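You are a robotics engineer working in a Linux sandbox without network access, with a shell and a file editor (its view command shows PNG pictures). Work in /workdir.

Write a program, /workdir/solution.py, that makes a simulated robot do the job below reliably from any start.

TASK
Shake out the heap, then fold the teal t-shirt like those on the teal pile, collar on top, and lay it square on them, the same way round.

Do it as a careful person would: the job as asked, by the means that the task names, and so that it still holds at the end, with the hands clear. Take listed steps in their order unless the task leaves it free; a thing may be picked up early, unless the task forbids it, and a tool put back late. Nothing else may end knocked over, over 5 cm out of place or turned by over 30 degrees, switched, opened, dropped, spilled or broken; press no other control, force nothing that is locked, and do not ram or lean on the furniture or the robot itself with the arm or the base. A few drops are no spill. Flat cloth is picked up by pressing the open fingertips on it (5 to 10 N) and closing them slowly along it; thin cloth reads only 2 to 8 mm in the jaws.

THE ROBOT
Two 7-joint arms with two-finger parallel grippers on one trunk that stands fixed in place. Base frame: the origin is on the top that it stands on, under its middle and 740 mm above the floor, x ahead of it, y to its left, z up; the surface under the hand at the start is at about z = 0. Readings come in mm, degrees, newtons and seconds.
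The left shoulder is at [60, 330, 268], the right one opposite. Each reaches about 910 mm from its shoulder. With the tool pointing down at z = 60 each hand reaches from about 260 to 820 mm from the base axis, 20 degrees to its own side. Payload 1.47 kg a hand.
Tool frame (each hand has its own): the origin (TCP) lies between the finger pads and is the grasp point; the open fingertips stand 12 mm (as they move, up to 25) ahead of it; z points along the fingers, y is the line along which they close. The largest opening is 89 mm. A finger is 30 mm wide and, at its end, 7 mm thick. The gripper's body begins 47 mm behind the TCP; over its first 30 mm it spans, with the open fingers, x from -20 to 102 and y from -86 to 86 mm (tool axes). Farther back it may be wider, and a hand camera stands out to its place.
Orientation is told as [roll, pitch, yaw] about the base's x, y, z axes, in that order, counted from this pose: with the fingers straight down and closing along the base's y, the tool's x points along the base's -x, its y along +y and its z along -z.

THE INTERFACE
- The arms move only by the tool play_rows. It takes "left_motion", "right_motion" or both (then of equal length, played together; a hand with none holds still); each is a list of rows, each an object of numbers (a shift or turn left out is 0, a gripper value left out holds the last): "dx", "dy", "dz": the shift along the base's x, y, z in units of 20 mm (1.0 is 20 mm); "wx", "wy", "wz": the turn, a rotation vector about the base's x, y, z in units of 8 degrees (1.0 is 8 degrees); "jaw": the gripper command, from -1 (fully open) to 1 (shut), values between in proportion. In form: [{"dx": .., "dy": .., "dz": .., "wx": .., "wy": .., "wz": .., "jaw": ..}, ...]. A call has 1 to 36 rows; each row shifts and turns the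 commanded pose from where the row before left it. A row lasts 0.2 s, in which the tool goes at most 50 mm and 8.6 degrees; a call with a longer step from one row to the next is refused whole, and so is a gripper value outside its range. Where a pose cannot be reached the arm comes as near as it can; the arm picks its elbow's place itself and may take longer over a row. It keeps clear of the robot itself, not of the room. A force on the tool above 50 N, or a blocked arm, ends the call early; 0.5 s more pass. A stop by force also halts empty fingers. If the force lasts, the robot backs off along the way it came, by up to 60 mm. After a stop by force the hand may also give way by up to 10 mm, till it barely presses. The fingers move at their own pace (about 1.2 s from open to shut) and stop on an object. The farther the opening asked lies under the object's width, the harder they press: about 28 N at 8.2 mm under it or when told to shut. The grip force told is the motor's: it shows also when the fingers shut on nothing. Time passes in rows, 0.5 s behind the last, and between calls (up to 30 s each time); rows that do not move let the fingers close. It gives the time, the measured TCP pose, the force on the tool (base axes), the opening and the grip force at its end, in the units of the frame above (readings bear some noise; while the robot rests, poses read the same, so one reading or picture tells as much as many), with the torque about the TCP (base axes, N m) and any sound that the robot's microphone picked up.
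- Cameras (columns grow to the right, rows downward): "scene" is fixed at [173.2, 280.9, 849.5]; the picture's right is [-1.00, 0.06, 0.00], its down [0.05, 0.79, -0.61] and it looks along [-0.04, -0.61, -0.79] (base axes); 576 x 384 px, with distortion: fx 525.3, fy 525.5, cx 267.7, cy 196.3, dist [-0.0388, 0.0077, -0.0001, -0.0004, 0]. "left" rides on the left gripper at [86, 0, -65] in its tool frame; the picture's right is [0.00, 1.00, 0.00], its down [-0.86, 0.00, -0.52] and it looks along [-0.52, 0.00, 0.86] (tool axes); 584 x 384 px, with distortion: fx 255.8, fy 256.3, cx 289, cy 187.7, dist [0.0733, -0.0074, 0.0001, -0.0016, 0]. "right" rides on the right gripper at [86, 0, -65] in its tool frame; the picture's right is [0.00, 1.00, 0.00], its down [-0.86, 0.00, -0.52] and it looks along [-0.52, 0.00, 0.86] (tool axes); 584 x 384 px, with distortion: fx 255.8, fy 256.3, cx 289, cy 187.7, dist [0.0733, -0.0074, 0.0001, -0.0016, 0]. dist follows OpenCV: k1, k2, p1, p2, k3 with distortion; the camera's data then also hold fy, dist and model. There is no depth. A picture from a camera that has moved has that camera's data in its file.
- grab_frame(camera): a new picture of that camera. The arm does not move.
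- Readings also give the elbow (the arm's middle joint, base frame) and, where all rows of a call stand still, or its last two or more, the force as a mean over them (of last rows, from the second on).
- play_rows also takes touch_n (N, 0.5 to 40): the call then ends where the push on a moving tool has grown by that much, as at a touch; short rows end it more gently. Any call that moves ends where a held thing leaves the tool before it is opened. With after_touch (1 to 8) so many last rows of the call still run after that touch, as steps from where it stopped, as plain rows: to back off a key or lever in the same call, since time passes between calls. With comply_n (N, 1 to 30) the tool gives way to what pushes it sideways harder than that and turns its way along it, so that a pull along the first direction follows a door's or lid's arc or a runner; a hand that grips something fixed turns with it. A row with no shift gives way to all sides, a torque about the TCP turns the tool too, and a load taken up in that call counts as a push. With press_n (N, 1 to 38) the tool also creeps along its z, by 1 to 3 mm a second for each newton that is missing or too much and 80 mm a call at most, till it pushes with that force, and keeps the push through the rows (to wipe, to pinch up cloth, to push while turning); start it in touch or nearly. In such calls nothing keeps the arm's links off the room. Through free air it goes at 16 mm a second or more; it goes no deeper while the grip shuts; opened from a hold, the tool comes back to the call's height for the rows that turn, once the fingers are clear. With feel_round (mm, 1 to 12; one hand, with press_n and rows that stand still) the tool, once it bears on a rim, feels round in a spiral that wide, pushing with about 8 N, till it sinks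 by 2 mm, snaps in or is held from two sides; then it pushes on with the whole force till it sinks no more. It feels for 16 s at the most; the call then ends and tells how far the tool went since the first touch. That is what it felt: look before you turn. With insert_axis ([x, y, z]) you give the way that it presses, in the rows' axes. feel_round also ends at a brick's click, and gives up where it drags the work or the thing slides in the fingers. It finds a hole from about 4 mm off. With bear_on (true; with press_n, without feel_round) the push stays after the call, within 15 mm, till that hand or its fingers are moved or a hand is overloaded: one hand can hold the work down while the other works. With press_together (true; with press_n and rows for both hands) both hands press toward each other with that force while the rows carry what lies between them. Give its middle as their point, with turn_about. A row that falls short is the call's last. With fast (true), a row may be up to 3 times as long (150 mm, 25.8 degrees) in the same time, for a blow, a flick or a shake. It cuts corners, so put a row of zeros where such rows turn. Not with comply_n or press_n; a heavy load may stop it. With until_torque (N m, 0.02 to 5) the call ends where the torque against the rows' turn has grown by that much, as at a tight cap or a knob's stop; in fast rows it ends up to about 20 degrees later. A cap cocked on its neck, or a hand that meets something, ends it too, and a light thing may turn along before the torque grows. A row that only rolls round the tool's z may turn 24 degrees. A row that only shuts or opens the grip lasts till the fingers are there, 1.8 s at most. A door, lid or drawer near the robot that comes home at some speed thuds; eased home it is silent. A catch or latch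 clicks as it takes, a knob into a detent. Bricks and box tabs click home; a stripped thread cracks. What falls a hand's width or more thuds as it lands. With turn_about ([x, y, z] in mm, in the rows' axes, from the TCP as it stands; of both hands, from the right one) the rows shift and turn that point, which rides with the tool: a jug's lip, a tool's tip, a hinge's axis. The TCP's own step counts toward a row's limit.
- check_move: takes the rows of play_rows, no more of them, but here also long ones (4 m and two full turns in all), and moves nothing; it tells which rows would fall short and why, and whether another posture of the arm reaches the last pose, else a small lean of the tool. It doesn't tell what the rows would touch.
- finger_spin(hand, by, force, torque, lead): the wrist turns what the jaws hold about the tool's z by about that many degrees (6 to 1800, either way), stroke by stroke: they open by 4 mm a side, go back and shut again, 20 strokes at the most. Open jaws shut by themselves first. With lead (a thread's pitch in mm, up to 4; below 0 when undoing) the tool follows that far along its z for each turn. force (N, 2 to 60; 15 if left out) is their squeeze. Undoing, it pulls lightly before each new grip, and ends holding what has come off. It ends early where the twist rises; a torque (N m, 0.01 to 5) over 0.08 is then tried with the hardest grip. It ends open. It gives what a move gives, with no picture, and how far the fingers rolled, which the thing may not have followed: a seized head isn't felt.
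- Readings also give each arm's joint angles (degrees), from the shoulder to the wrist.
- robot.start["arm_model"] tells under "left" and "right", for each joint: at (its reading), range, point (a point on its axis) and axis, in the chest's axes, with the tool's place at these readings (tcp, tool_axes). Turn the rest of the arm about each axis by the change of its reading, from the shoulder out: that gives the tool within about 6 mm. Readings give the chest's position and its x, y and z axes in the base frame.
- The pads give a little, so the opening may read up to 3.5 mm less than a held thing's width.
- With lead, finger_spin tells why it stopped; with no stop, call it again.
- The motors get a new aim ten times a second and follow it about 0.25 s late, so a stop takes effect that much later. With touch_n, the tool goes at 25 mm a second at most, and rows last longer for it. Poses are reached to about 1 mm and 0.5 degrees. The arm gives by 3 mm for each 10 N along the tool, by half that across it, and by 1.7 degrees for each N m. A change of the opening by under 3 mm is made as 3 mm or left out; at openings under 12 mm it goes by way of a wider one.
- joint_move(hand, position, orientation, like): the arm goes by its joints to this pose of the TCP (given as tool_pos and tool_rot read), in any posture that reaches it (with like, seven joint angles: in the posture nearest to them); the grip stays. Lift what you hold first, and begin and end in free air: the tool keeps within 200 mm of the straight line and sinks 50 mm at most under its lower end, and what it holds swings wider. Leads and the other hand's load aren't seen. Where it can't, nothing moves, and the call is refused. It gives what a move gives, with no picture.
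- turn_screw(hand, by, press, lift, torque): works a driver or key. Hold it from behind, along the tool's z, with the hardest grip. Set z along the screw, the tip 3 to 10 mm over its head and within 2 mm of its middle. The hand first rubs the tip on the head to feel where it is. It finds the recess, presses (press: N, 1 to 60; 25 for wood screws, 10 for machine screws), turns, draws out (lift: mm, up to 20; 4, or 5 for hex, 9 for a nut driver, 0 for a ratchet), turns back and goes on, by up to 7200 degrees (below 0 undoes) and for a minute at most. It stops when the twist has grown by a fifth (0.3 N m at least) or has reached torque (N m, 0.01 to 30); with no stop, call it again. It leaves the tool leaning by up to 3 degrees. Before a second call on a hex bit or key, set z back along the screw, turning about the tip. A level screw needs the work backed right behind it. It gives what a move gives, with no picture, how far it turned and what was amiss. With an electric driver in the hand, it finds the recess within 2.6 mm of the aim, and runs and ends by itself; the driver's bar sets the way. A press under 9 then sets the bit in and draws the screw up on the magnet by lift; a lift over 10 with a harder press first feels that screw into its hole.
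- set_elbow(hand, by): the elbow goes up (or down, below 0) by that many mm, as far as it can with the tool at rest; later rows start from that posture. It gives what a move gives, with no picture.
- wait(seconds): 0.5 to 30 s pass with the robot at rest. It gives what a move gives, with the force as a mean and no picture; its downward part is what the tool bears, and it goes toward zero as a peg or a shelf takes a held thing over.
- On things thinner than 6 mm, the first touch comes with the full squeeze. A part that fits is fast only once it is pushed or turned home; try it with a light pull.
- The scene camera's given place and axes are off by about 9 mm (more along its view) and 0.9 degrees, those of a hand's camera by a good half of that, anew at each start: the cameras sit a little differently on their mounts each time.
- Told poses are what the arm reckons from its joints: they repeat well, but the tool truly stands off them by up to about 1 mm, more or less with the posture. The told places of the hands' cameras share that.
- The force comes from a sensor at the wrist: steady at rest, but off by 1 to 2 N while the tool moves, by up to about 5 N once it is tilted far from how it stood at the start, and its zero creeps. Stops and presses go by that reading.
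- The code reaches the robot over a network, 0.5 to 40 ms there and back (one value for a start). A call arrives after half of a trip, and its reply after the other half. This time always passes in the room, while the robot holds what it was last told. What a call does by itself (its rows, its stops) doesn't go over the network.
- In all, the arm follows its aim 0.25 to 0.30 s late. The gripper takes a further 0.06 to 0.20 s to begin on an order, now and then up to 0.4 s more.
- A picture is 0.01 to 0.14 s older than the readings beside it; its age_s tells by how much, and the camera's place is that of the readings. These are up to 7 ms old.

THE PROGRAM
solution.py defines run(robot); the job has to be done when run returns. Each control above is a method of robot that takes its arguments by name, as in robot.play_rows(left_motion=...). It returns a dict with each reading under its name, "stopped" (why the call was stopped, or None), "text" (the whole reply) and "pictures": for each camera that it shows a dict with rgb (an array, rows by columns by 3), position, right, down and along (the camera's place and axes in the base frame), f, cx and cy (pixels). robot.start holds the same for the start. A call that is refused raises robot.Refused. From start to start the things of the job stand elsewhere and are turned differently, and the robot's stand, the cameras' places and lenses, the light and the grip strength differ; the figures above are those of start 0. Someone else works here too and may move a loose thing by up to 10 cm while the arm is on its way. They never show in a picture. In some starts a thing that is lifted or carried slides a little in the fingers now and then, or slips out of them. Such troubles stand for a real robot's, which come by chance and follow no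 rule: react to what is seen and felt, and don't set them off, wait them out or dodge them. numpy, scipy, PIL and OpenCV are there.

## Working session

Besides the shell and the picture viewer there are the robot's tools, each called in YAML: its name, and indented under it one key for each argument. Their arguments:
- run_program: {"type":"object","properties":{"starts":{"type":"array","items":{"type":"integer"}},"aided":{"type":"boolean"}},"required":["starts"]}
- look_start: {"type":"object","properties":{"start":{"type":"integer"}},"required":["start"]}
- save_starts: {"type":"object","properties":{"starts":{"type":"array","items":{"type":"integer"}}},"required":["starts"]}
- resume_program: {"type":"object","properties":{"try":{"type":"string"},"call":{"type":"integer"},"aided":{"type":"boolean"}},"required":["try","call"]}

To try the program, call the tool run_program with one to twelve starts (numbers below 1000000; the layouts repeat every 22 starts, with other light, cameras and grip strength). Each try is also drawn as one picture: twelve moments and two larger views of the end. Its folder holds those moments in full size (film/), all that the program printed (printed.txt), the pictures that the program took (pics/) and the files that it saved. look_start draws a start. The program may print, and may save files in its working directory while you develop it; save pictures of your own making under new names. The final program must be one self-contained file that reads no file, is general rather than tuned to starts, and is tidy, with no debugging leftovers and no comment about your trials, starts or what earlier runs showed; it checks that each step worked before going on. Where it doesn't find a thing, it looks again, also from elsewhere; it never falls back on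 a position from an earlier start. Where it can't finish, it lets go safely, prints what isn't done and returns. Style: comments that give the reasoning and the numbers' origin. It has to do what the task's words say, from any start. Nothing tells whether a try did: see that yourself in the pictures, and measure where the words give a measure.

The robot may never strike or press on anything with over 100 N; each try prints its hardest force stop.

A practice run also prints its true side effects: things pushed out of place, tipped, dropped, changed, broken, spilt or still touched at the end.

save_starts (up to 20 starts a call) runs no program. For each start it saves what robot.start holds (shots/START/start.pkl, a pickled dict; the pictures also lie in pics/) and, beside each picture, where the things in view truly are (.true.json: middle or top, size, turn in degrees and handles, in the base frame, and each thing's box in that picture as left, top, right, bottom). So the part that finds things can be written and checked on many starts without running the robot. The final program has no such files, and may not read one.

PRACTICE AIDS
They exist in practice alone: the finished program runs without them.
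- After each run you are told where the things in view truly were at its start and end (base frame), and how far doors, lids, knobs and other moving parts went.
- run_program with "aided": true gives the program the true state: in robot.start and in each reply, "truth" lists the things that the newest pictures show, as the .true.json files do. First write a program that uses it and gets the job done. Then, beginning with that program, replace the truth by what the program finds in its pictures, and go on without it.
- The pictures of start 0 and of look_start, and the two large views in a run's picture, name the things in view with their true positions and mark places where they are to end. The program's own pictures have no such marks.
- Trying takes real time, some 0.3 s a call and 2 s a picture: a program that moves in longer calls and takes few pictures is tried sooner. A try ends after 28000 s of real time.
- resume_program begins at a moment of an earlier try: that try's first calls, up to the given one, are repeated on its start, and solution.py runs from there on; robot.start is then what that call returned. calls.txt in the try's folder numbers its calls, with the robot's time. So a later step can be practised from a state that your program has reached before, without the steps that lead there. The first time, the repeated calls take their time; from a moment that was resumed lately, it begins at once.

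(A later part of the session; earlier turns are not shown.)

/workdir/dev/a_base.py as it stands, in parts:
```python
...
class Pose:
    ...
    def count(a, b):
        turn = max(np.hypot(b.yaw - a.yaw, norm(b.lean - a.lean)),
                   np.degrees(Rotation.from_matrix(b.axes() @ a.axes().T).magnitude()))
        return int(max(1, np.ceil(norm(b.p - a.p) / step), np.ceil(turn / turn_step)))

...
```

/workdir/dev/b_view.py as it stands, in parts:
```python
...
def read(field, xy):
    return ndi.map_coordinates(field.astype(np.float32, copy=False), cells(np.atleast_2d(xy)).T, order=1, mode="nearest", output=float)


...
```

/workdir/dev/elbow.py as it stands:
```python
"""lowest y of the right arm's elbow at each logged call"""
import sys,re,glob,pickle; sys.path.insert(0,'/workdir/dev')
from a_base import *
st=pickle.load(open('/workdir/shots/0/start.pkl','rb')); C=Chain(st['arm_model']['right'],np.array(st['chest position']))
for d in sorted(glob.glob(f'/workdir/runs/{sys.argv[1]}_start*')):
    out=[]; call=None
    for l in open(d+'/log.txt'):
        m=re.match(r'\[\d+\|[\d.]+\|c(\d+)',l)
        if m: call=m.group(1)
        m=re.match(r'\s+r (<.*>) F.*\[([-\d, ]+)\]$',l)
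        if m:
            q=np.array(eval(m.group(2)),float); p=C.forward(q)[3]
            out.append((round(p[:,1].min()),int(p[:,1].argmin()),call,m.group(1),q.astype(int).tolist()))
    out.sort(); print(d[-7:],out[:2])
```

View /workdir/pics/a.png

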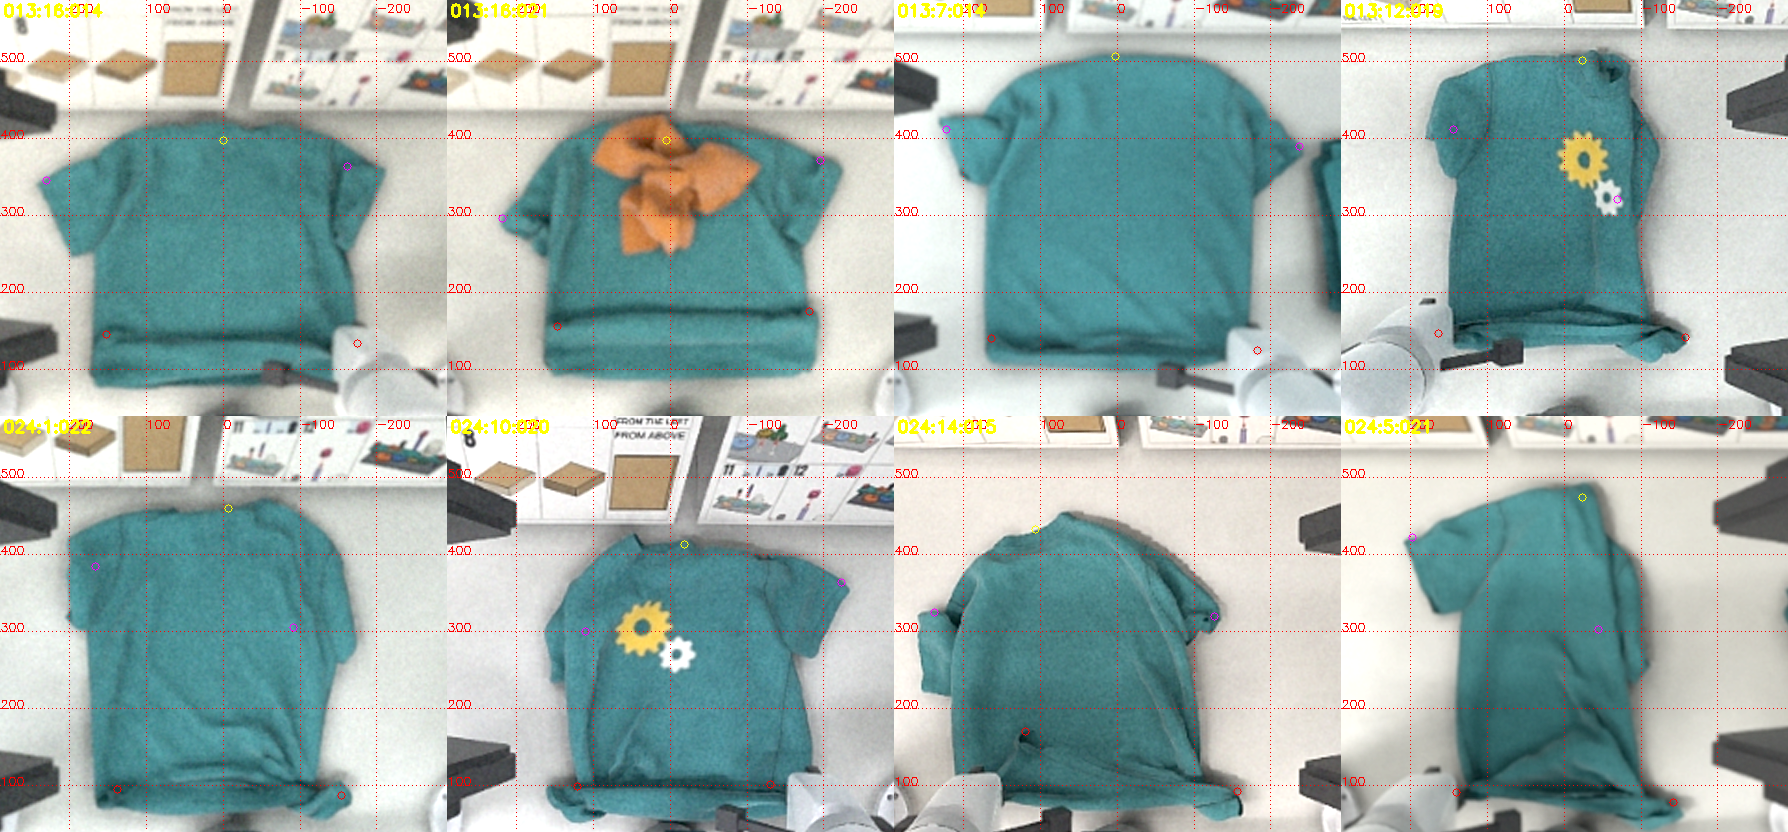

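```bash
cd /workdir; python - <<'E'
import re,glob
for d in sorted(glob.glob('runs/024_start*'),key=lambda s:int(s.split('start')[-1])):
    log=open(d+'/log.txt').read(); print(d)
    prev=''
    for seg in re.split(r'\nlook ',log)[1:]:
        n=seg.split()[0]
        a=re.search(r'# lie area (\d+) print ([\d.]+)(?: \[(.*?)\] ([\d.]+))?',seg)
        if not a: continue
        m=re.search(r"press_n.*\n.*gap ([\d.]+).*\n.*gap ([\d.]+)",seg)
        l=re.search(r'# lay ([\d.]+) ([\d.]+) ([\d.]+) ([\d.]+)',seg)
        act=' '.join(re.findall(r'# hold (\w+)',seg)+re.findall(r'# (trail)',seg)+['T']*seg.count('# trouble'))
        print('  ',n,'area',a.group(1),'pr',a.group(2),'lie',(a.group(3) or '').split()[:2],a.group(4),'|',act,'gaps',m and [g for g in m.groups() if float(g)<20],'span',l and l.groups())
E
```

```text
runs/024_start0
   11 area 32 pr 0.0 lie [] None | trail gaps ['6.9'] span None
   12 area 38 pr 0.0 lie [] None |  gaps ['6.4', '8.4'] span ('396.8', '350.0', '170.0', '43.52')
   13 area 118 pr 0.0 lie ['271.4', '129.7'] 0.972 | side gaps ['6.4', '4.3'] span ('322.12', '480.53', '130.0', '134.05')
   14 area 109 pr 0.0 lie ['169.7', '207.2'] 0.78 | side gaps ['8.0', '4.3'] span ('352.3', '400.46', '130.0', '53.98')
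   15 area 112 pr 360.0 lie ['187.2', '149.7'] 0.878 | side gaps ['6.9', '4.3'] span ('354.3', '400.46', '130.0', '53.98')
   16 area 113 pr 0.0 lie ['185.3', '133.6'] 0.836 | side gaps ['6.4', '4.3'] span ('347.2', '400.46', '130.0', '53.98')
   17 area 115 pr 0.0 lie ['191.', '139.2'] 0.92 | fold gaps ['4.8', '3.6'] span None
   18 area 98 pr 3268.0 lie [] None | half gaps ['6.0', '6.4'] span None
   19 area 57 pr 3264.0 lie [] None | trail gaps ['4.8'] span None
   20 area 41 pr 84.0 lie [] None |  gaps ['4.1', '7.1'] span ('433.1', '350.0', '170.0', '43.52')
   21 area 83 pr 2952.0 lie ['45.4', '153.1'] 0.872 |  gaps ['4.3', '4.1'] span ('323.11', '350.0', '126.48', '0.0')
   22 area 100 pr 0.0 lie [] None |  gaps None span None
runs/024_start1
   11 area 32 pr 0.0 lie [] None | trail gaps ['6.8'] span None
   12 area 44 pr 0.0 lie [] None |  gaps ['6.8', '7.2'] span ('440.3', '350.0', '170.0', '42.95')
   13 area 75 pr 0.0 lie ['142.2', '84.6'] 0.852 |  gaps ['6.4', '4.4'] span ('465.41', '350.0', '170.0', '42.95')
   14 area 89 pr 0.0 lie ['280.2', '83.4'] 0.86 | side gaps ['4.0', '4.4'] span ('377.11', '477.14', '170.0', '170.08')
   15 area 98 pr 0.0 lie ['9.1', '190.4'] 0.841 | side gaps ['4.4', '4.0'] span ('392.2', '400.46', '170.0', '93.41')
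   16 area 117 pr 2824.0 lie ['355.6', '140.8'] 0.968 | fold gaps ['4.8', '4.4'] span None
   17 area 97 pr 3340.0 lie [] None |  gaps ['4.8', '6.0'] span ('413.5', '350.0', '170.0', '42.95')
   18 area 83 pr 0.0 lie ['143.8', '-12.2'] 0.912 |  gaps ['4.8', '3.6'] span ('437.11', '350.0', '170.0', '42.95')
   19 area 65 pr 504.0 lie ['223.1', '-16.9'] 0.896 |  gaps ['4.4', '3.6'] span ('273.02', '450.0', '90.0', '62.95')
   20 area 98 pr 0.0 lie ['242.7', '168.4'] 0.704 |  gaps ['4.0', '5.2'] span ('430.22', '350.0', '170.0', '42.95')
   21 area 76 pr 0.0 lie ['281.4', '23.3'] 0.943 | side gaps ['4.0', '4.4'] span ('287.23', '450.0', '90.0', '62.95')
   22 area 124 pr 0.0 lie [] None |  gaps None span None
runs/024_start2
   11 area 34 pr 0.0 lie [] None | trail gaps ['6.4'] span None
   12 area 49 pr 0.0 lie [] None |  gaps ['5.9', '5.9'] span ('446.41', '350.0', '170.0', '94.1')
   13 area 71 pr 0.0 lie ['144.1', '91.5'] 0.871 |  gaps ['5.9', '3.9'] span ('478.11', '350.0', '170.0', '94.1')
   14 area 89 pr 0.0 lie ['279.8', '91.4'] 0.885 | side gaps ['3.9', '3.9'] span ('374.41', '469.39', '170.0', '213.49')
   15 area 72 pr 0.0 lie ['6.2', '188.6'] 0.745 |  gaps ['3.9', '5.6'] span ('282.3', '450.0', '90.0', '114.1')
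   16 area 99 pr 180.0 lie ['281.4', '171.4'] 0.89 | hem gaps ['4.5', '3.6'] span ('382.2', '350.0', '170.0', '94.1')
   17 area 101 pr 0.0 lie ['288.3', '36.'] 0.896 | hem gaps ['4.8', '6.4'] span ('350.2', '350.0', '130.0', '54.1')
   18 area 119 pr 1220.0 lie ['350.5', '149.'] 0.941 | side gaps ['3.9', '4.8'] span ('430.9', '350.0', '170.0', '94.1')
   19 area 89 pr 0.0 lie ['344.1', '89.7'] 0.913 |  gaps ['4.5', '4.8'] span ('460.91', '350.0', '170.0', '94.1')
   20 area 63 pr 0.0 lie ['23.5', '10.6'] 0.907 | trail gaps None span None
   21 area 48 pr 0.0 lie [] None |  gaps ['4.5', '3.6'] span ('521.61', '350.0', '170.0', '94.1')
   22 area 88 pr 0.0 lie [] None |  gaps None span None
runs/024_start3
   11 area 26 pr 736.0 lie [] None | trail gaps ['6.4'] span None
   12 area 52 pr 112.0 lie [] None |  gaps ['5.9', '6.4'] span ('430.4', '350.0', '176.34', '0.0')
   13 area 85 pr 3328.0 lie ['94.6', '41.7'] 0.835 |  gaps ['5.9', '4.0'] span ('300.01', '450.0', '90.0', '13.66')
   14 area 55 pr 0.0 lie ['113.7', '-7.4'] 0.63 |  gaps ['7.9', '3.5'] span ('293.61', '450.0', '90.0', '13.66')
   15 area 33 pr 0.0 lie ['8.', '-5.'] 0.48 |  gaps ['7.3', '4.8'] span ('323.2', '350.0', '176.34', '0.0')
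   16 area 45 pr 0.0 lie ['95.1', '-0.2'] 0.579 | trail gaps None span None
   17 area 35 pr 0.0 lie [] None |  gaps ['6.4', '4.4'] span ('406.21', '350.0', '176.34', '0.0')
   18 area 87 pr 0.0 lie ['57.7', '41.4'] 0.866 |  gaps ['3.5', '4.8'] span ('443.5', '350.0', '176.34', '0.0')
   19 area 104 pr 0.0 lie ['248.5', '35.8'] 0.898 | side gaps ['3.5', '4.4'] span ('366.92', '472.93', '170.0', '116.58')
   20 area 96 pr 0.0 lie ['168.9', '197.6'] 0.683 |  gaps ['5.3', '4.4'] span ('349.4', '350.0', '176.34', '0.0')
   21 area 129 pr 3020.0 lie ['98.', '140.8'] 0.865 |  gaps ['5.3', '7.3'] span ('401.42', '350.0', '176.34', '0.0')
   22 area 115 pr 72.0 lie [] None |  gaps None span None
runs/024_start4
   11 area 28 pr 720.0 lie [] None | trail gaps ['7.2'] span None
   12 area 39 pr 860.0 lie [] None |  gaps ['6.5', '7.2'] span ('396.9', '350.0', '176.93', '0.0')
   13 area 90 pr 3040.0 lie ['254.6', '-15.7'] 0.8 |  gaps ['6.5', '4.3'] span ('453.31', '350.0', '176.93', '0.0')
   14 area 105 pr 1476.0 lie ['293.6', '39.1'] 0.863 | side gaps ['4.1', '4.3'] span ('384.71', '461.36', '170.0', '104.43')
   15 area 107 pr 2784.0 lie ['3.5', '181.8'] 0.79 | side gaps ['4.3', '6.7'] span ('333.4', '350.0', '176.93', '0.0')
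   16 area 106 pr 0.0 lie ['353.9', '87.2'] 0.902 |  gaps ['4.1', '6.5'] span ('400.1', '350.0', '176.93', '0.0')
   17 area 73 pr 0.0 lie ['243.', '8.5'] 0.765 |  gaps ['4.1', '5.3'] span ('310.9', '450.0', '90.0', '13.07')
   18 area 142 pr 2876.0 lie ['10.7', '162.5'] 0.931 | fold gaps ['5.5', '4.8'] span None
   19 area 92 pr 3304.0 lie [] None |  gaps ['5.3', '4.3'] span ('448.1', '350.0', '176.93', '0.0')
   20 area 97 pr 0.0 lie ['-0.9', '25.4'] 0.935 |  gaps ['5.3', '4.8'] span ('487.41', '350.0', '176.93', '0.0')
   21 area 85 pr 1660.0 lie ['48.', '56.1'] 0.817 |  gaps ['3.6', '4.8'] span ('318.41', '450.0', '90.0', '13.07')
   22 area 117 pr 0.0 lie [] None |  gaps None span None
runs/024_start5
   11 area 25 pr 0.0 lie [] None | trail gaps ['6.1'] span None
   12 area 49 pr 0.0 lie [] None |  gaps ['6.1', '5.2'] span ('427.7', '350.0', '176.46', '0.0')
   13 area 113 pr 0.0 lie ['270.4', '69.2'] 0.933 | side gaps ['6.1', '4.9'] span ('332.02', '489.25', '130.0', '92.79')
   14 area 94 pr 0.0 lie ['65.3', '190.4'] 0.7 |  gaps ['4.3', '5.2'] span ('339.9', '350.0', '176.46', '0.0')
   15 area 123 pr 1240.0 lie ['198.4', '97.'] 0.859 |  gaps ['4.1', '4.9'] span ('360.72', '350.0', '176.46', '0.0')
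   16 area 114 pr 0.0 lie ['255.6', '92.6'] 0.873 |  gaps ['3.5', '6.7'] span ('348.82', '350.0', '176.46', '0.0')
   17 area 90 pr 0.0 lie ['251.1', '-6.1'] 0.828 | trail T gaps None span None
   18 area 31 pr 0.0 lie [] None | trail gaps ['4.3'] span None
   19 area 42 pr 0.0 lie [] None |  gaps ['4.3', '4.1'] span ('477.7', '350.0', '176.46', '0.0')
   20 area 84 pr 0.0 lie ['0.', '-1.4'] 0.851 |  gaps ['3.5', '3.5'] span ('273.72', '450.0', '90.0', '13.54')
   21 area 94 pr 0.0 lie ['263.7', '93.7'] 0.647 |  gaps ['3.5', '6.7'] span ('464.31', '350.0', '176.46', '0.0')
   22 area 84 pr 0.0 lie [] None |  gaps None span None
runs/024_start6
   11 area 33 pr 0.0 lie [] None | trail gaps ['6.5'] span None
   12 area 47 pr 0.0 lie [] None |  gaps ['6.0', '6.8'] span ('438.1', '350.0', '170.0', '95.34')
   13 area 73 pr 0.0 lie ['133.7', '101.'] 0.78 |  gaps ['6.0', '4.0'] span ('474.01', '350.0', '170.0', '95.34')
   14 area 79 pr 0.0 lie ['281.9', '70.1'] 0.826 | side gaps ['4.0', '4.0'] span ('367.62', '480.89', '170.0', '226.23')
   15 area 78 pr 0.0 lie ['9.2', '201.5'] 0.885 | side gaps ['3.5', '4.0'] span ('419.2', '400.46', '170.0', '145.81')
   16 area 86 pr 0.0 lie ['350.4', '139.6'] 0.946 | side gaps ['4.0', '3.5'] span ('408.4', '400.46', '170.0', '145.81')
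   17 area 87 pr 0.0 lie ['354.4', '140.7'] 0.9 | side gaps ['4.5', '5.2'] span ('382.41', '400.46', '170.0', '145.81')
   18 area 85 pr 284.0 lie ['348.8', '138.9'] 0.898 | side gaps ['6.5', '4.5'] span ('406.7', '400.46', '170.0', '145.81')
   19 area 44 pr 0.0 lie ['-4.7', '65.1'] 0.464 | trail gaps ['3.2'] span None
   20 area 28 pr 0.0 lie [] None |  gaps ['2.8', '8.8'] span ('344.0', '350.0', '130.0', '55.34')
   21 area 67 pr 0.0 lie ['71.5', '15.3'] 0.868 |  gaps ['2.8', '7.5'] span ('344.81', '350.0', '130.0', '55.34')
   22 area 77 pr 0.0 lie [] None |  gaps None span None
runs/024_start7
   11 area 26 pr 0.0 lie [] None | trail gaps ['6.3'] span None
   12 area 47 pr 0.0 lie [] None |  gaps ['6.0', '5.1'] span ('442.1', '350.0', '176.02', '0.0')
   13 area 117 pr 0.0 lie ['270.3', '74.6'] 0.94 | side gaps ['4.5', '4.8'] span ('367.92', '490.0', '170.0', '133.97')
   14 area 90 pr 0.0 lie ['7.9', '205.4'] 0.678 |  gaps ['3.9', '5.1'] span ('356.2', '350.0', '176.02', '0.0')
   15 area 141 pr 2840.0 lie ['6.4', '159.8'] 0.93 | fold gaps ['4.5', '4.5'] span None
   16 area 85 pr 3116.0 lie [] None |  gaps ['5.1', '3.6'] span ('415.9', '350.0', '176.02', '0.0')
   17 area 95 pr 0.0 lie ['4.7', '31.9'] 0.928 |  gaps ['4.8', '3.9'] span ('487.5', '350.0', '176.02', '0.0')
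   18 area 61 pr 780.0 lie ['27.5', '3.2'] 0.688 |  gaps ['6.3', '4.5'] span ('399.41', '350.0', '176.02', '0.0')
   19 area 67 pr 0.0 lie ['315.3', '1.5'] 0.725 |  gaps ['6.3', '4.5'] span ('437.7', '350.0', '176.02', '0.0')
   20 area 41 pr 0.0 lie ['45.3', '2.'] 0.462 | trail gaps None span None
   21 area 37 pr 0.0 lie [] None |  gaps ['6.0', '4.8'] span ('470.71', '350.0', '176.02', '0.0')
   22 area 95 pr 2732.0 lie [] None |  gaps None span None
runs/024_start9
   11 area 29 pr 516.0 lie [] None | trail gaps ['6.5'] span None
   12 area 39 pr 0.0 lie [] None |  gaps ['5.1', '5.1'] span ('394.9', '350.0', '175.37', '0.0')
   13 area 65 pr 2804.0 lie ['178.9', '-17.4'] 0.712 |  gaps ['6.5', '4.9'] span ('311.8', '450.0', '90.0', '14.63')
   14 area 55 pr 0.0 lie ['289.1', '11.4'] 0.675 |  gaps ['5.1', '5.1'] span ('289.21', '450.0', '90.0', '14.63')
   15 area 39 pr 2092.0 lie ['178.7', '3.2'] 0.391 |  gaps ['4.3', '5.1'] span ('460.41', '350.0', '175.37', '0.0')
   16 area 83 pr 0.0 lie ['54.1', '23.7'] 0.732 | trail gaps None span None
   17 area 43 pr 200.0 lie [] None |  gaps ['4.3', '4.3'] span ('432.71', '350.0', '175.37', '0.0')
   18 area 88 pr 2200.0 lie ['179.8', '-1.3'] 0.915 |  gaps ['5.1', '4.3'] span ('450.91', '350.0', '175.37', '0.0')
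   19 area 104 pr 0.0 lie ['351.9', '42.5'] 0.938 | side gaps ['5.1', '4.1'] span ('393.6', '400.46', '170.0', '45.09')
   20 area 133 pr 3000.0 lie ['356.9', '140.3'] 0.97 | fold gaps ['3.5', '4.9'] span None
   21 area 99 pr 3176.0 lie [] None |  gaps ['6.5', '4.1'] span ('440.31', '350.0', '175.37', '0.0')
   22 area 106 pr 0.0 lie [] None |  gaps None span None
runs/024_start10
   11 area 34 pr 0.0 lie [] None | trail gaps ['6.5'] span None
   12 area 43 pr 0.0 lie [] None |  gaps ['6.1', '8.2'] span ('428.61', '350.0', '170.0', '94.24')
   13 area 60 pr 0.0 lie ['137.3', '71.5'] 0.914 |  gaps ['6.1', '3.7'] span ('476.91', '350.0', '170.0', '94.24')
   14 area 91 pr 0.0 lie ['280.', '70.7'] 0.943 | side gaps ['4.1', '3.7'] span ('369.82', '488.12', '170.0', '232.36')
   15 area 70 pr 0.0 lie ['8.4', '200.8'] 0.794 | side gaps ['3.1', '4.4'] span ('352.5', '400.46', '130.0', '104.71')
   16 area 100 pr 1960.0 lie ['358.', '141.5'] 0.848 | side gaps ['6.5', '6.8'] span ('338.5', '400.46', '130.0', '104.71')
   17 area 76 pr 20.0 lie ['-2.', '122.8'] 0.834 | side gaps ['5.1', '5.4'] span ('391.0', '400.46', '170.0', '144.71')
   18 area 71 pr 0.0 lie ['344.', '122.9'] 0.847 |  gaps ['3.7', '6.1'] span ('344.3', '350.0', '130.0', '54.24')
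   19 area 113 pr 0.0 lie ['270.9', '130.4'] 0.891 | side gaps ['3.7', '4.4'] span ('306.72', '450.0', '90.0', '114.24')
   20 area 107 pr 2832.0 lie ['261.6', '173.4'] 0.855 | side gaps ['4.4', '4.4'] span ('345.22', '457.25', '130.0', '161.49')
   21 area 97 pr 0.0 lie ['35.8', '185.9'] 0.809 |  gaps ['4.8', '4.8'] span ('320.5', '350.0', '130.0', '54.24')
   22 area 102 pr 1636.0 lie [] None |  gaps None span None
runs/024_start11
   11 area 25 pr 0.0 lie [] None | trail gaps ['6.5'] span None
   12 area 43 pr 0.0 lie [] None |  gaps ['4.4', '6.5'] span ('398.01', '350.0', '175.36', '0.0')
   13 area 37 pr 0.0 lie ['-12.7', '-14.2'] 0.275 |  gaps ['4.1', '4.4'] span ('433.0', '350.0', '175.36', '0.0')
   14 area 67 pr 0.0 lie ['49.8', '8.'] 0.765 |  gaps ['4.4', '4.4'] span ('383.11', '350.0', '175.36', '0.0')
   15 area 101 pr 0.0 lie ['30.7', '76.4'] 0.869 | side gaps ['4.1', '4.4'] span ('373.22', '400.46', '170.0', '45.11')
   16 area 71 pr 0.0 lie ['18.6', '100.9'] 0.707 |  gaps ['6.1', '6.5'] span ('313.81', '450.0', '90.0', '14.64')
   17 area 118 pr 3132.0 lie ['299.9', '101.6'] 0.8 | trail gaps None span None
   18 area 36 pr 0.0 lie [] None |  gaps ['4.8', '5.1'] span ('462.2', '350.0', '175.36', '0.0')
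   19 area 104 pr 0.0 lie ['259.9', '38.9'] 0.868 |  gaps ['3.7', '4.8'] span ('481.21', '350.0', '175.36', '0.0')
   20 area 93 pr 0.0 lie ['35.6', '62.8'] 0.819 | side gaps ['3.7', '5.1'] span ('396.82', '400.46', '170.0', '45.11')
   21 area 123 pr 3416.0 lie ['6.5', '140.3'] 0.929 | fold gaps ['4.4', '4.1'] span None
   22 area 92 pr 3588.0 lie [] None |  gaps None span None
runs/024_start14
   11 area 27 pr 600.0 lie [] None | trail gaps ['6.8'] span None
   12 area 42 pr 0.0 lie [] None |  gaps ['4.8', '6.4'] span ('453.0', '350.0', '178.0', '0.0')
   13 area 109 pr 0.0 lie ['278.5', '46.9'] 0.876 | side gaps ['4.8', '4.8'] span ('341.22', '350.0', '178.0', '0.0')
   14 area 120 pr 1480.0 lie ['99.9', '109.8'] 0.868 | side gaps ['4.0', '4.4'] span ('299.13', '450.0', '90.0', '12.0')
   15 area 109 pr 0.0 lie ['111.6', '137.'] 0.81 |  gaps ['4.0', '4.4'] span ('374.42', '350.0', '178.0', '0.0')
   16 area 78 pr 0.0 lie ['89.6', '-0.3'] 0.776 |  gaps ['4.4', '4.4'] span ('465.61', '350.0', '178.0', '0.0')
   17 area 89 pr 0.0 lie ['328.7', '16.6'] 0.86 |  gaps ['4.0', '4.0'] span ('271.9', '450.0', '90.0', '12.0')
   18 area 102 pr 3376.0 lie ['91.', '212.4'] 0.644 | trail gaps None span None
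   19 area 74 pr 0.0 lie [] None |  gaps ['4.0', '3.6'] span ('501.61', '350.0', '178.0', '0.0')
   20 area 104 pr 3020.0 lie ['137.2', '65.9'] 0.882 |  gaps ['4.0', '5.2'] span ('500.11', '350.0', '178.0', '0.0')
   21 area 113 pr 0.0 lie ['257.1', '46.7'] 0.846 | side gaps ['3.6', '4.4'] span ('363.42', '350.0', '178.0', '0.0')
   22 area 113 pr 2524.0 lie [] None |  gaps None span None
```

```bash
cd /workdir; python dev/elbow.py 024; grep -n -B14 -A6 "trouble" runs/024_start5/log.txt | cut -c1-220; grep -c "can: " runs/024_start*/log.txt; grep -h "no plan" runs/024_start*/log.txt | cut -c1-200
```

```text
_start0 [(-488, 4, '130', '<[ 329. -401.  398.] -90 [ 0. 20.]>', [28, -43, -36, 118, -4, 98, -90]), (-488, 4, '132', '<[ 329. -401.  398.] -90 [ 0. 19.]>', [28, -43, -36, 118, -4, 98, -89])]
_start1 [(-519, 2, '171', '<[ 300. -270.  290.] -90 [0. 0.]>', [53, -54, -26, 144, -20, 87, -51]), (-519, 2, '173', '<[ 300. -270.  290.] -90 [ 0. -0.]>', [53, -54, -26, 144, -21, 87, -51])]
start10 [(-501, 2, '172', '<[ 300. -270.  289.] -90 [-0. -0.]>', [48, -52, -23, 144, -18, 86, -55]), (-501, 2, '174', '<[ 300. -270.  289.] -90 [-0. -0.]>', [48, -52, -23, 144, -18, 86, -55])]
start11 [(-531, 2, '162', '<[ 300. -271.  290.] -90 [ 0. -0.]>', [57, -55, -27, 144, -22, 89, -49]), (-497, 5, '118', '<[ 331. -401.  400.] -90 [ 0. 20.]>', [44, -51, -41, 117, -12, 100, -79])]
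start14 [(-607, 2, '168', '<[ 299. -270.  290.] -90 [-0.  0.]>', [85, -72, -38, 141, -37, 103, -28]), (-607, 2, '170', '<[ 299. -270.  290.] -90 [ 0. -0.]>', [85, -72, -38, 141, -37, 103, -28])]
_start2 [(-493, 4, '157', '<[ 330. -400.  400.] -90 [-0. 20.]>', [40, -49, -40, 118, -9, 100, -82]), (-493, 4, '158', '<[ 330. -400.  400.] -90 [-0. 20.]>', [40, -49, -40, 118, -9, 100, -82])]
_start3 [(-582, 2, '163', '<[ 280. -171.  530.] -90 [-0. 31.]>', [96, -60, -28, 108, -16, 97, -22]), (-576, 2, '150', '<[ 300. -270.  290.] -90 [ 0. -0.]>', [72, -62, -34, 142, -30, 95, -39])]
_start4 [(-569, 2, '174', '<[ 299. -270.  291.] -90 [-0. -0.]>', [69, -61, -33, 142, -28, 94, -41]), (-569, 2, '176', '<[ 299. -270.  291.] -90 [-0. -0.]>', [69, -61, -33, 142, -28, 94, -41])]
_start5 [(-563, 2, '112', '<[ 303. -158.  332.] -90 [-0. 27.]>', [67, -60, -33, 144, -9, 70, -44]), (-538, 2, '119', '<[ 300. -270.  290.] -90 [0. 0.]>', [59, -56, -28, 143, -23, 89, -48])]
_start6 [(-477, 4, '135', '<[ 329. -402.  401.] -90 [ 0. 20.]>', [19, -39, -31, 118, 1, 99, -95]), (-477, 5, '137', '<[ 329. -401.  401.] -90 [ 0. 19.]>', [19, -39, -31, 118, 0, 99, -95])]
_start7 [(-581, 2, '134', '<[ 224. -178.  214.] -90 [1. 4.]>', [74, -63, -26, 161, -23, 77, -25]), (-569, 2, '136', '<[ 225. -178.  212.] -89 [1. 4.]>', [69, -61, -23, 162, -19, 75, -29])]
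_start9 [(-594, 2, '169', '<[ 300. -270.  291.] -90 [0. 0.]>', [78, -67, -37, 142, -34, 99, -34]), (-594, 2, '171', '<[ 300. -270.  290.] -90 [ 0. -0.]>', [78, -67, -37, 142, -34, 98, -34])]
268-# trail right
269-[1673|229.7|c109] play 8 {}
270-     l <[329. 400. 400.] 90 [ -1. -20.]> F [-0.1, 0.3, 0.2] gap 48.4 0.2 [74, -74, -41, 115, -29, 113, -53]
271-     r <[ 178. -174.   43.] -90 [  0. -12.]> F [0.7, 0.4, 0.8] gap 6.1 9.5 [74, -26, -20, 174, -22, 43, -15]
272-[1713|233.9|c110] play 18 {}
273-     l <[330. 400. 400.] 90 [ -1. -20.]> F [-0.2, 0.2, -0.1] gap 48.4 0.0 [74, -74, -41, 115, -30, 113, -53]
274-     r <[300.  60. 661.] -90 [ 0. 49.]> F [-0.4, -1.0, -0.8] gap 6.1 9.4 [94, -21, -33, 82, 13, 73, -31]
275-[1730|236.0|c111] play 7 {'fast': True}
276-     l <[330. 400. 400.] 90 [ -1. -20.]> F [-0.3, 0.3, 0.0] gap 48.4 0.1 [74, -74, -41, 115, -30, 113, -53]
277-     r <[300.  60. 662.] -90 [ 0. 50.]> F [-0.5, -1.2, -1.0] gap 6.1 9.7 [94, -21, -33, 82, 13, 72, -31]
278-[1778|242.0|c112] play 20 {}
279-     l <[330. 400. 400.] 90 [ -1. -20.]> F [-0.3, 0.5, 0.1] gap 48.4 0.1 [74, -74, -41, 115, -30, 113, -53]
280-     r <[ 303. -158.  332.] -90 [-0. 27.]> F [0.2, -0.3, -0.5] gap 6.1 9.5 [67, -60, -33, 144, -9, 70, -44]
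281-  !!  ['the right forearm leant on something, up to 155 N', 'hardest press of base, trunk or arm so far: 155 N', 'stopped in row 16 (right hand): the arm was blocked (forearm on something outside); the commanded pose
282:# trouble a move ended early: stopped in row 16 (right hand): the arm was blocked (forearm on something outside); the commanded pose is now the measured one
283-[1799|243.9|c114] play 6 {}
284-     l <[330. 400. 400.] 90 [ -0. -20.]> F [-0.2, 0.5, 0.2] gap 48.4 0.1 [74, -74, -41, 115, -30, 113, -53]
285-     r <[ 303. -158.   70.] -90 [0. 0.]> F [0.5, 0.1, 0.8] gap 6.1 9.5 [70, -19, -39, 162, -21, 34, -40]
286-  !!  ['hardest press of base, trunk or arm so far: 155 N']
287-[1811|245.3|c115] play 1 {}
288-     l <[330. 400. 400.] 90 [ -1. -20.]> F [-0.3, 0.5, 0.2] gap 48.4 0.0 [74, -74, -41, 115, -30, 113, -53]
runs/024_start0/log.txt:14
runs/024_start1/log.txt:21
runs/024_start10/log.txt:22
runs/024_start11/log.txt:16
runs/024_start14/log.txt:2
runs/024_start2/log.txt:23
runs/024_start3/log.txt:13
runs/024_start4/log.txt:4
runs/024_start5/log.txt:2
runs/024_start6/log.txt:25
runs/024_start7/log.txt:22
runs/024_start9/log.txt:4
# no plan [('right', array([247.5,  -8.3]), 76, 24)]
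# no plan [('left', array([ 334.8, -140.8]), 29, 24)]
# no plan [('right', array([425.3, 162.8]), 102, 24)]
# no plan [('right', array([414., 133.]), 53, 24)]
```

```bash
cd /workdir; sed -n '/^look 13/,/^look 15/p' runs/024_start9/log.txt | cut -c1-170; for s in 0 2 9; do tail -12 runs/024_start$s/printed.txt; done; ls runs/024_start9; cat runs/024_start9/calls.txt | head -50
```

```text
look 13 c55 [[361, -10, 2], [156, -213, 4], [177, -180, 6], [175, 206, 15]] neck [356.0, 22.0, 6.0] 0.4
# lie area 65 print 2804.0 [178.9 -17.4 140.9  -7.3  -0.9] 0.712 [[-22, 8], [-33, 468]]
# corners [([362.0, -38.0], 0.68), ([352.0, 78.0], 0.6), ([360.0, -2.0], 0.39), ([168.0, 224.0], 1.04), ([142.0, 190.0], 0.74)]
# pinch {'left': <[348. -33.  31.] -18 [ 0. -0.]>}
[704|119.7|c57] play 18 {}
     l <[347. -34.  31.] -18 [-0. -0.]> F [-0.2, -0.4, 0.3] gap 50.8 0.1 [64, 19, -12, 130, 8, 32, -152]
     r <[ 176. -199.   42.] -90 [  0. -16.]> F [0.3, 0.1, 1.0] gap 4.9 28.0 [28, -31, 39, 176, 15, 45, -42]
[773|125.9|c58] play 4 {'press_n': 5}
     l <[348. -35.  29.] -18 [ 0. -1.]> F [-1.5, -1.0, 5.3] gap 6.5 13.3 [63, 19, -11, 130, 8, 30, -152]
     r <[ 176. -198.   42.] -90 [  0. -16.]> F [0.6, 0.4, 0.8] gap 4.9 27.7 [28, -31, 39, 176, 16, 45, -42]
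[828|130.1|c59] play 17 {}
     l <[490. 124. 533.] 90 [ 0. -0.]> F [0.0, -0.5, -0.4] gap 5.9 12.3 [30, 29, -17, 22, 11, 130, -67]
     r <[ 490. -124.  532.] -90 [0. 0.]> F [0.0, 0.6, -0.1] gap 4.9 28.1 [21, 28, 14, 24, -8, 129, -62]
[859|132.6|c60] play 36 {'touch_n': 1.5}
     l <[490. 163. 533.] 90 [-0. -1.]> F [-0.1, -1.3, -0.3] gap 5.1 25.1 [27, 18, -11, 40, 5, 122, -71]
     r <[ 490. -163.  533.] -90 [0. 0.]> F [0.2, 1.2, -0.1] gap 4.9 27.4 [15, 17, 11, 42, -4, 122, -67]
[865|133.4|c61] play 1 {}
     l <[490. 156. 533.] 90 [-0. -1.]> F [-0.4, -0.5, -0.1] gap 5.1 28.1 [28, 18, -11, 40, 5, 122, -70]
     r <[ 490. -156.  531.] -90 [0. 0.]> F [0.0, 0.4, 0.1] gap 4.9 28.0 [16, 18, 11, 40, -4, 122, -66]
[902|136.8|c62] play 7 {'fast': True}
     l <[490. 155. 533.] 90 [-0. -0.]> F [-0.3, -0.6, -0.4] gap 5.1 27.6 [27, 19, -9, 38, 4, 124, -69]
     r <[ 489. -156.  532.] -90 [0. 0.]> F [0.1, 0.3, 0.1] gap 4.9 28.1 [15, 18, 13, 41, -4, 122, -66]
# lay 311.8 450.0 90.0 14.63 False
[961|142.0|c64] play 21 {}
     l <[ 90. 156.  42.] 90 [-0. 14.]> F [-0.2, -1.2, 1.3] gap 5.1 28.1 [59, -28, 30, 175, 18, 46, -20]
     r <[  90. -156.   42.] -90 [  0. -13.]> F [0.1, 1.1, 0.6] gap 4.9 28.1 [54, -30, 37, 175, 23, 47, -24]
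[976|143.4|c65] play 1 {}
     l <[ 90. 156.  42.] 90 [-0. 14.]> F [-0.3, -0.4, 1.0] gap 5.1 28.0 [59, -28, 30, 174, 18, 46, -20]
     r <[  89. -156.   41.] -90 [  0. -14.]> F [0.2, -0.2, 0.2] gap 48.3 0.0 [54, -30, 37, 175, 23, 47, -24]
[1001|146.8|c67] play 14 {}
     l <[ 90. 156.  42.] 90 [-0. 14.]> F [-0.5, -0.4, 1.0] gap 5.1 28.0 [59, -28, 30, 174, 18, 46, -20]
     r <[ 280. -170.  530.] -90 [-0. 31.]> F [0.3, 0.0, 0.7] gap 48.3 0.1 [48, -43, -18, 108, 14, 96, -53]
look 14 c68 [[84, 168, 10], [114, -96, 2], [235, 21, 28], [339, 112, 3]] neck [76.0, 163.0, 2.0] 0.34
# lie area 55 print 0.0 [289.1  11.4  27.8 103.8   6.5] 0.675 [[-173, 271], [263, 112]]
# corners [([346.0, 108.0], 0.76), ([314.0, 44.0], 0.44), ([258.0, 18.0], 0.24), ([164.0, -46.0], 0.25), ([140.0, -94.0], 0.53), ([74.0, -158.0], 0.9), ([44.0, -84.0], 0.
# pinch {'right': <[331. 104.  31.] 14 [0. 0.]>}
[1038|151.2|c70] play 17 {}
     l <[ 90. 156.  42.] 90 [-0. 14.]> F [-0.4, -0.3, 1.0] gap 5.1 28.4 [59, -28, 30, 174, 18, 46, -20]
     r <[333. 104.  30.] 14 [ 0. -0.]> F [0.3, -0.2, 0.4] gap 48.3 0.0 [70, 26, -12, 118, 9, 36, -142]
[1106|157.3|c71] play 4 {'press_n': 5}
     l <[ 90. 156.  42.] 90 [-0. 14.]> F [-0.3, -0.4, 1.0] gap 5.1 27.3 [59, -28, 30, 174, 18, 46, -20]
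     r <[333. 105.  27.] 14 [0. 0.]> F [0.2, -0.8, 5.2] gap 5.1 7.4 [70, 26, -12, 119, 9, 35, -142]
[1166|161.9|c72] play 18 {}
     l <[488. 124. 531.] 90 [-0.  1.]> F [-0.3, -0.3, -0.6] gap 5.1 28.4 [29, 28, -11, 23, 6, 130, -66]
     r <[ 490. -125.  532.] -90 [-0.  0.]> F [0.4, 0.0, -0.1] gap 5.1 7.4 [35, 30, -33, 22, 21, 130, -71]
  !!  ['left hand out of reach, approached as far as the arm can: row 18 (row 18: the arm is stretched; short by 4.0 mm and 0.0 degrees)']
[1191|163.9|c73] play 36 {'touch_n': 1.5}
     l <[488. 151. 532.] 90 [-0.  0.]> F [-0.4, -1.3, -0.3] gap 5.1 27.7 [29, 19, -11, 39, 4, 123, -69]
     r <[ 490. -152.  533.] -90 [-0.  0.]> F [0.0, 1.1, 0.3] gap 5.1 6.9 [39, 21, -32, 37, 14, 125, -74]
[1200|164.7|c74] play 1 {}
     l <[488. 144. 532.] 90 [-0.  0.]> F [-0.3, -0.4, -0.6] gap 5.1 28.3 [29, 20, -10, 36, 4, 124, -68]
     r <[ 490. -144.  533.] -90 [-0.  0.]> F [0.2, 0.1, 0.1] gap 5.1 7.0 [38, 23, -31, 34, 15, 126, -73]
[1252|168.5|c75] play 7 {'fast': True}
     l <[488. 144. 533.] 90 [-0.  0.]> F [-0.5, -0.5, -0.3] gap 5.1 28.4 [28, 20, -8, 36, 3, 124, -68]
     r <[ 490. -145.  534.] -90 [0. 1.]> F [-0.1, 0.1, 0.3] gap 5.1 7.2 [41, 22, -36, 36, 16, 125, -74]
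# lay 289.21 450.0 90.0 14.63 False
[1310|173.4|c77] play 21 {}
     l <[ 90. 144.  43.] 90 [0. 8.]> F [-0.7, -1.2, 2.5] gap 5.1 28.0 [62, -31, 28, 177, 20, 41, -21]
     r <[  90. -145.   42.] -90 [ 0. -9.]> F [0.2, 2.1, 0.4] gap 5.1 6.9 [81, -29, 2, 177, -1, 40, -7]
[1328|174.9|c78] play 1 {}
     l <[ 91. 145.  42.] 90 [0. 9.]> F [-0.6, -0.3, 0.4] gap 47.2 0.1 [62, -31, 28, 177, 20, 42, -21]
     r <[  90. -145.   42.] -90 [ 0. -9.]> F [-0.3, 0.6, 0.3] gap 5.1 6.8 [81, -29, 2, 177, -1, 40, -7]
[1357|178.3|c80] play 14 {}
     l <[282. 171. 531.] 90 [  0. -31.]> F [-0.4, 0.2, -0.2] gap 47.5 0.1 [55, -45, -20, 109, 10, 94, -49]
     r <[  90. -145.   42.] -90 [ 0. -9.]> F [-0.3, 0.0, 0.3] gap 5.1 7.2 [81, -29, 2, 177, -1, 40, -7]
look 15 c81 [[25, 107, 33], [294, 19, 33], [135, 50, 1], [91, -156, 19]] neck [62.0, 103.0, 44.0] 0.23
Not done: the shirt didn't come to lie folded on the pile
Not done: the shirt didn't come to lie folded on the pile
Not done: the shirt didn't come to lie folded on the pile
calls.txt
film
film.png
l011.pkl
l012.pkl
l013.pkl
l014.pkl
l015.pkl
l016.pkl
l017.pkl
l018.pkl
l019.pkl
l020.pkl
l021.pkl
l022.pkl
log.txt
pics
printed.txt
s001.pkl
s002.pkl
s003.pkl
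s004.pkl
s005.pkl
s006.pkl
s007.pkl
s008.pkl
s009.pkl
s010.pkl
s011.pkl
s012.pkl
s013.pkl
s014.pkl
s015.pkl
s016.pkl
s017.pkl
s018.pkl
s019.pkl
s020.pkl
s021.pkl
s022.pkl
s023.pkl
s024.pkl
solution.py
v001.pkl
v002.pkl
v003.pkl
v004.pkl
v005.pkl
v006.pkl
v007.pkl
v008.pkl
v009.pkl
v010.pkl
v011.pkl
v012.pkl
v013.pkl
v014.pkl
v015.pkl
v016.pkl
v017.pkl
v018.pkl
v019.pkl
v020.pkl
v021.pkl
v022.pkl
v023.pkl
v024.pkl
1 7.0 s joint_move
2 8.5 s joint_move
3 8.6 s grab_frame
4 11.1 s play_rows
5 11.2 s grab_frame
6 12.7 s play_rows
7 12.8 s grab_frame
8 15.1 s play_rows
9 15.1 s grab_frame
10 18.3 s play_rows
11 20.6 s joint_move
12 20.6 s grab_frame
13 23.9 s play_rows
14 24.0 s grab_frame
15 25.5 s play_rows
16 25.6 s grab_frame
17 27.9 s play_rows
18 27.9 s grab_frame
19 31.0 s play_rows
20 36.8 s play_rows
21 36.8 s grab_frame
22 42.1 s play_rows
23 42.2 s grab_frame
24 46.0 s play_rows
25 51.5 s play_rows
26 55.5 s play_rows
27 57.4 s play_rows
28 58.6 s play_rows
29 58.6 s check_move
30 62.1 s play_rows
31 62.1 s grab_frame
32 62.4 s check_move
33 64.2 s play_rows
34 64.2 s check_move
35 68.4 s play_rows
36 74.6 s play_rows
37 78.5 s play_rows
38 80.6 s play_rows
39 85.3 s play_rows
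40 85.4 s check_move
41 87.5 s play_rows
42 87.5 s grab_frame
43 87.8 s check_move
44 90.7 s play_rows
45 93.8 s play_rows
46 98.2 s play_rows
47 101.0 s play_rows
48 102.5 s play_rows
49 105.3 s play_rows
50 105.3 s check_move
```

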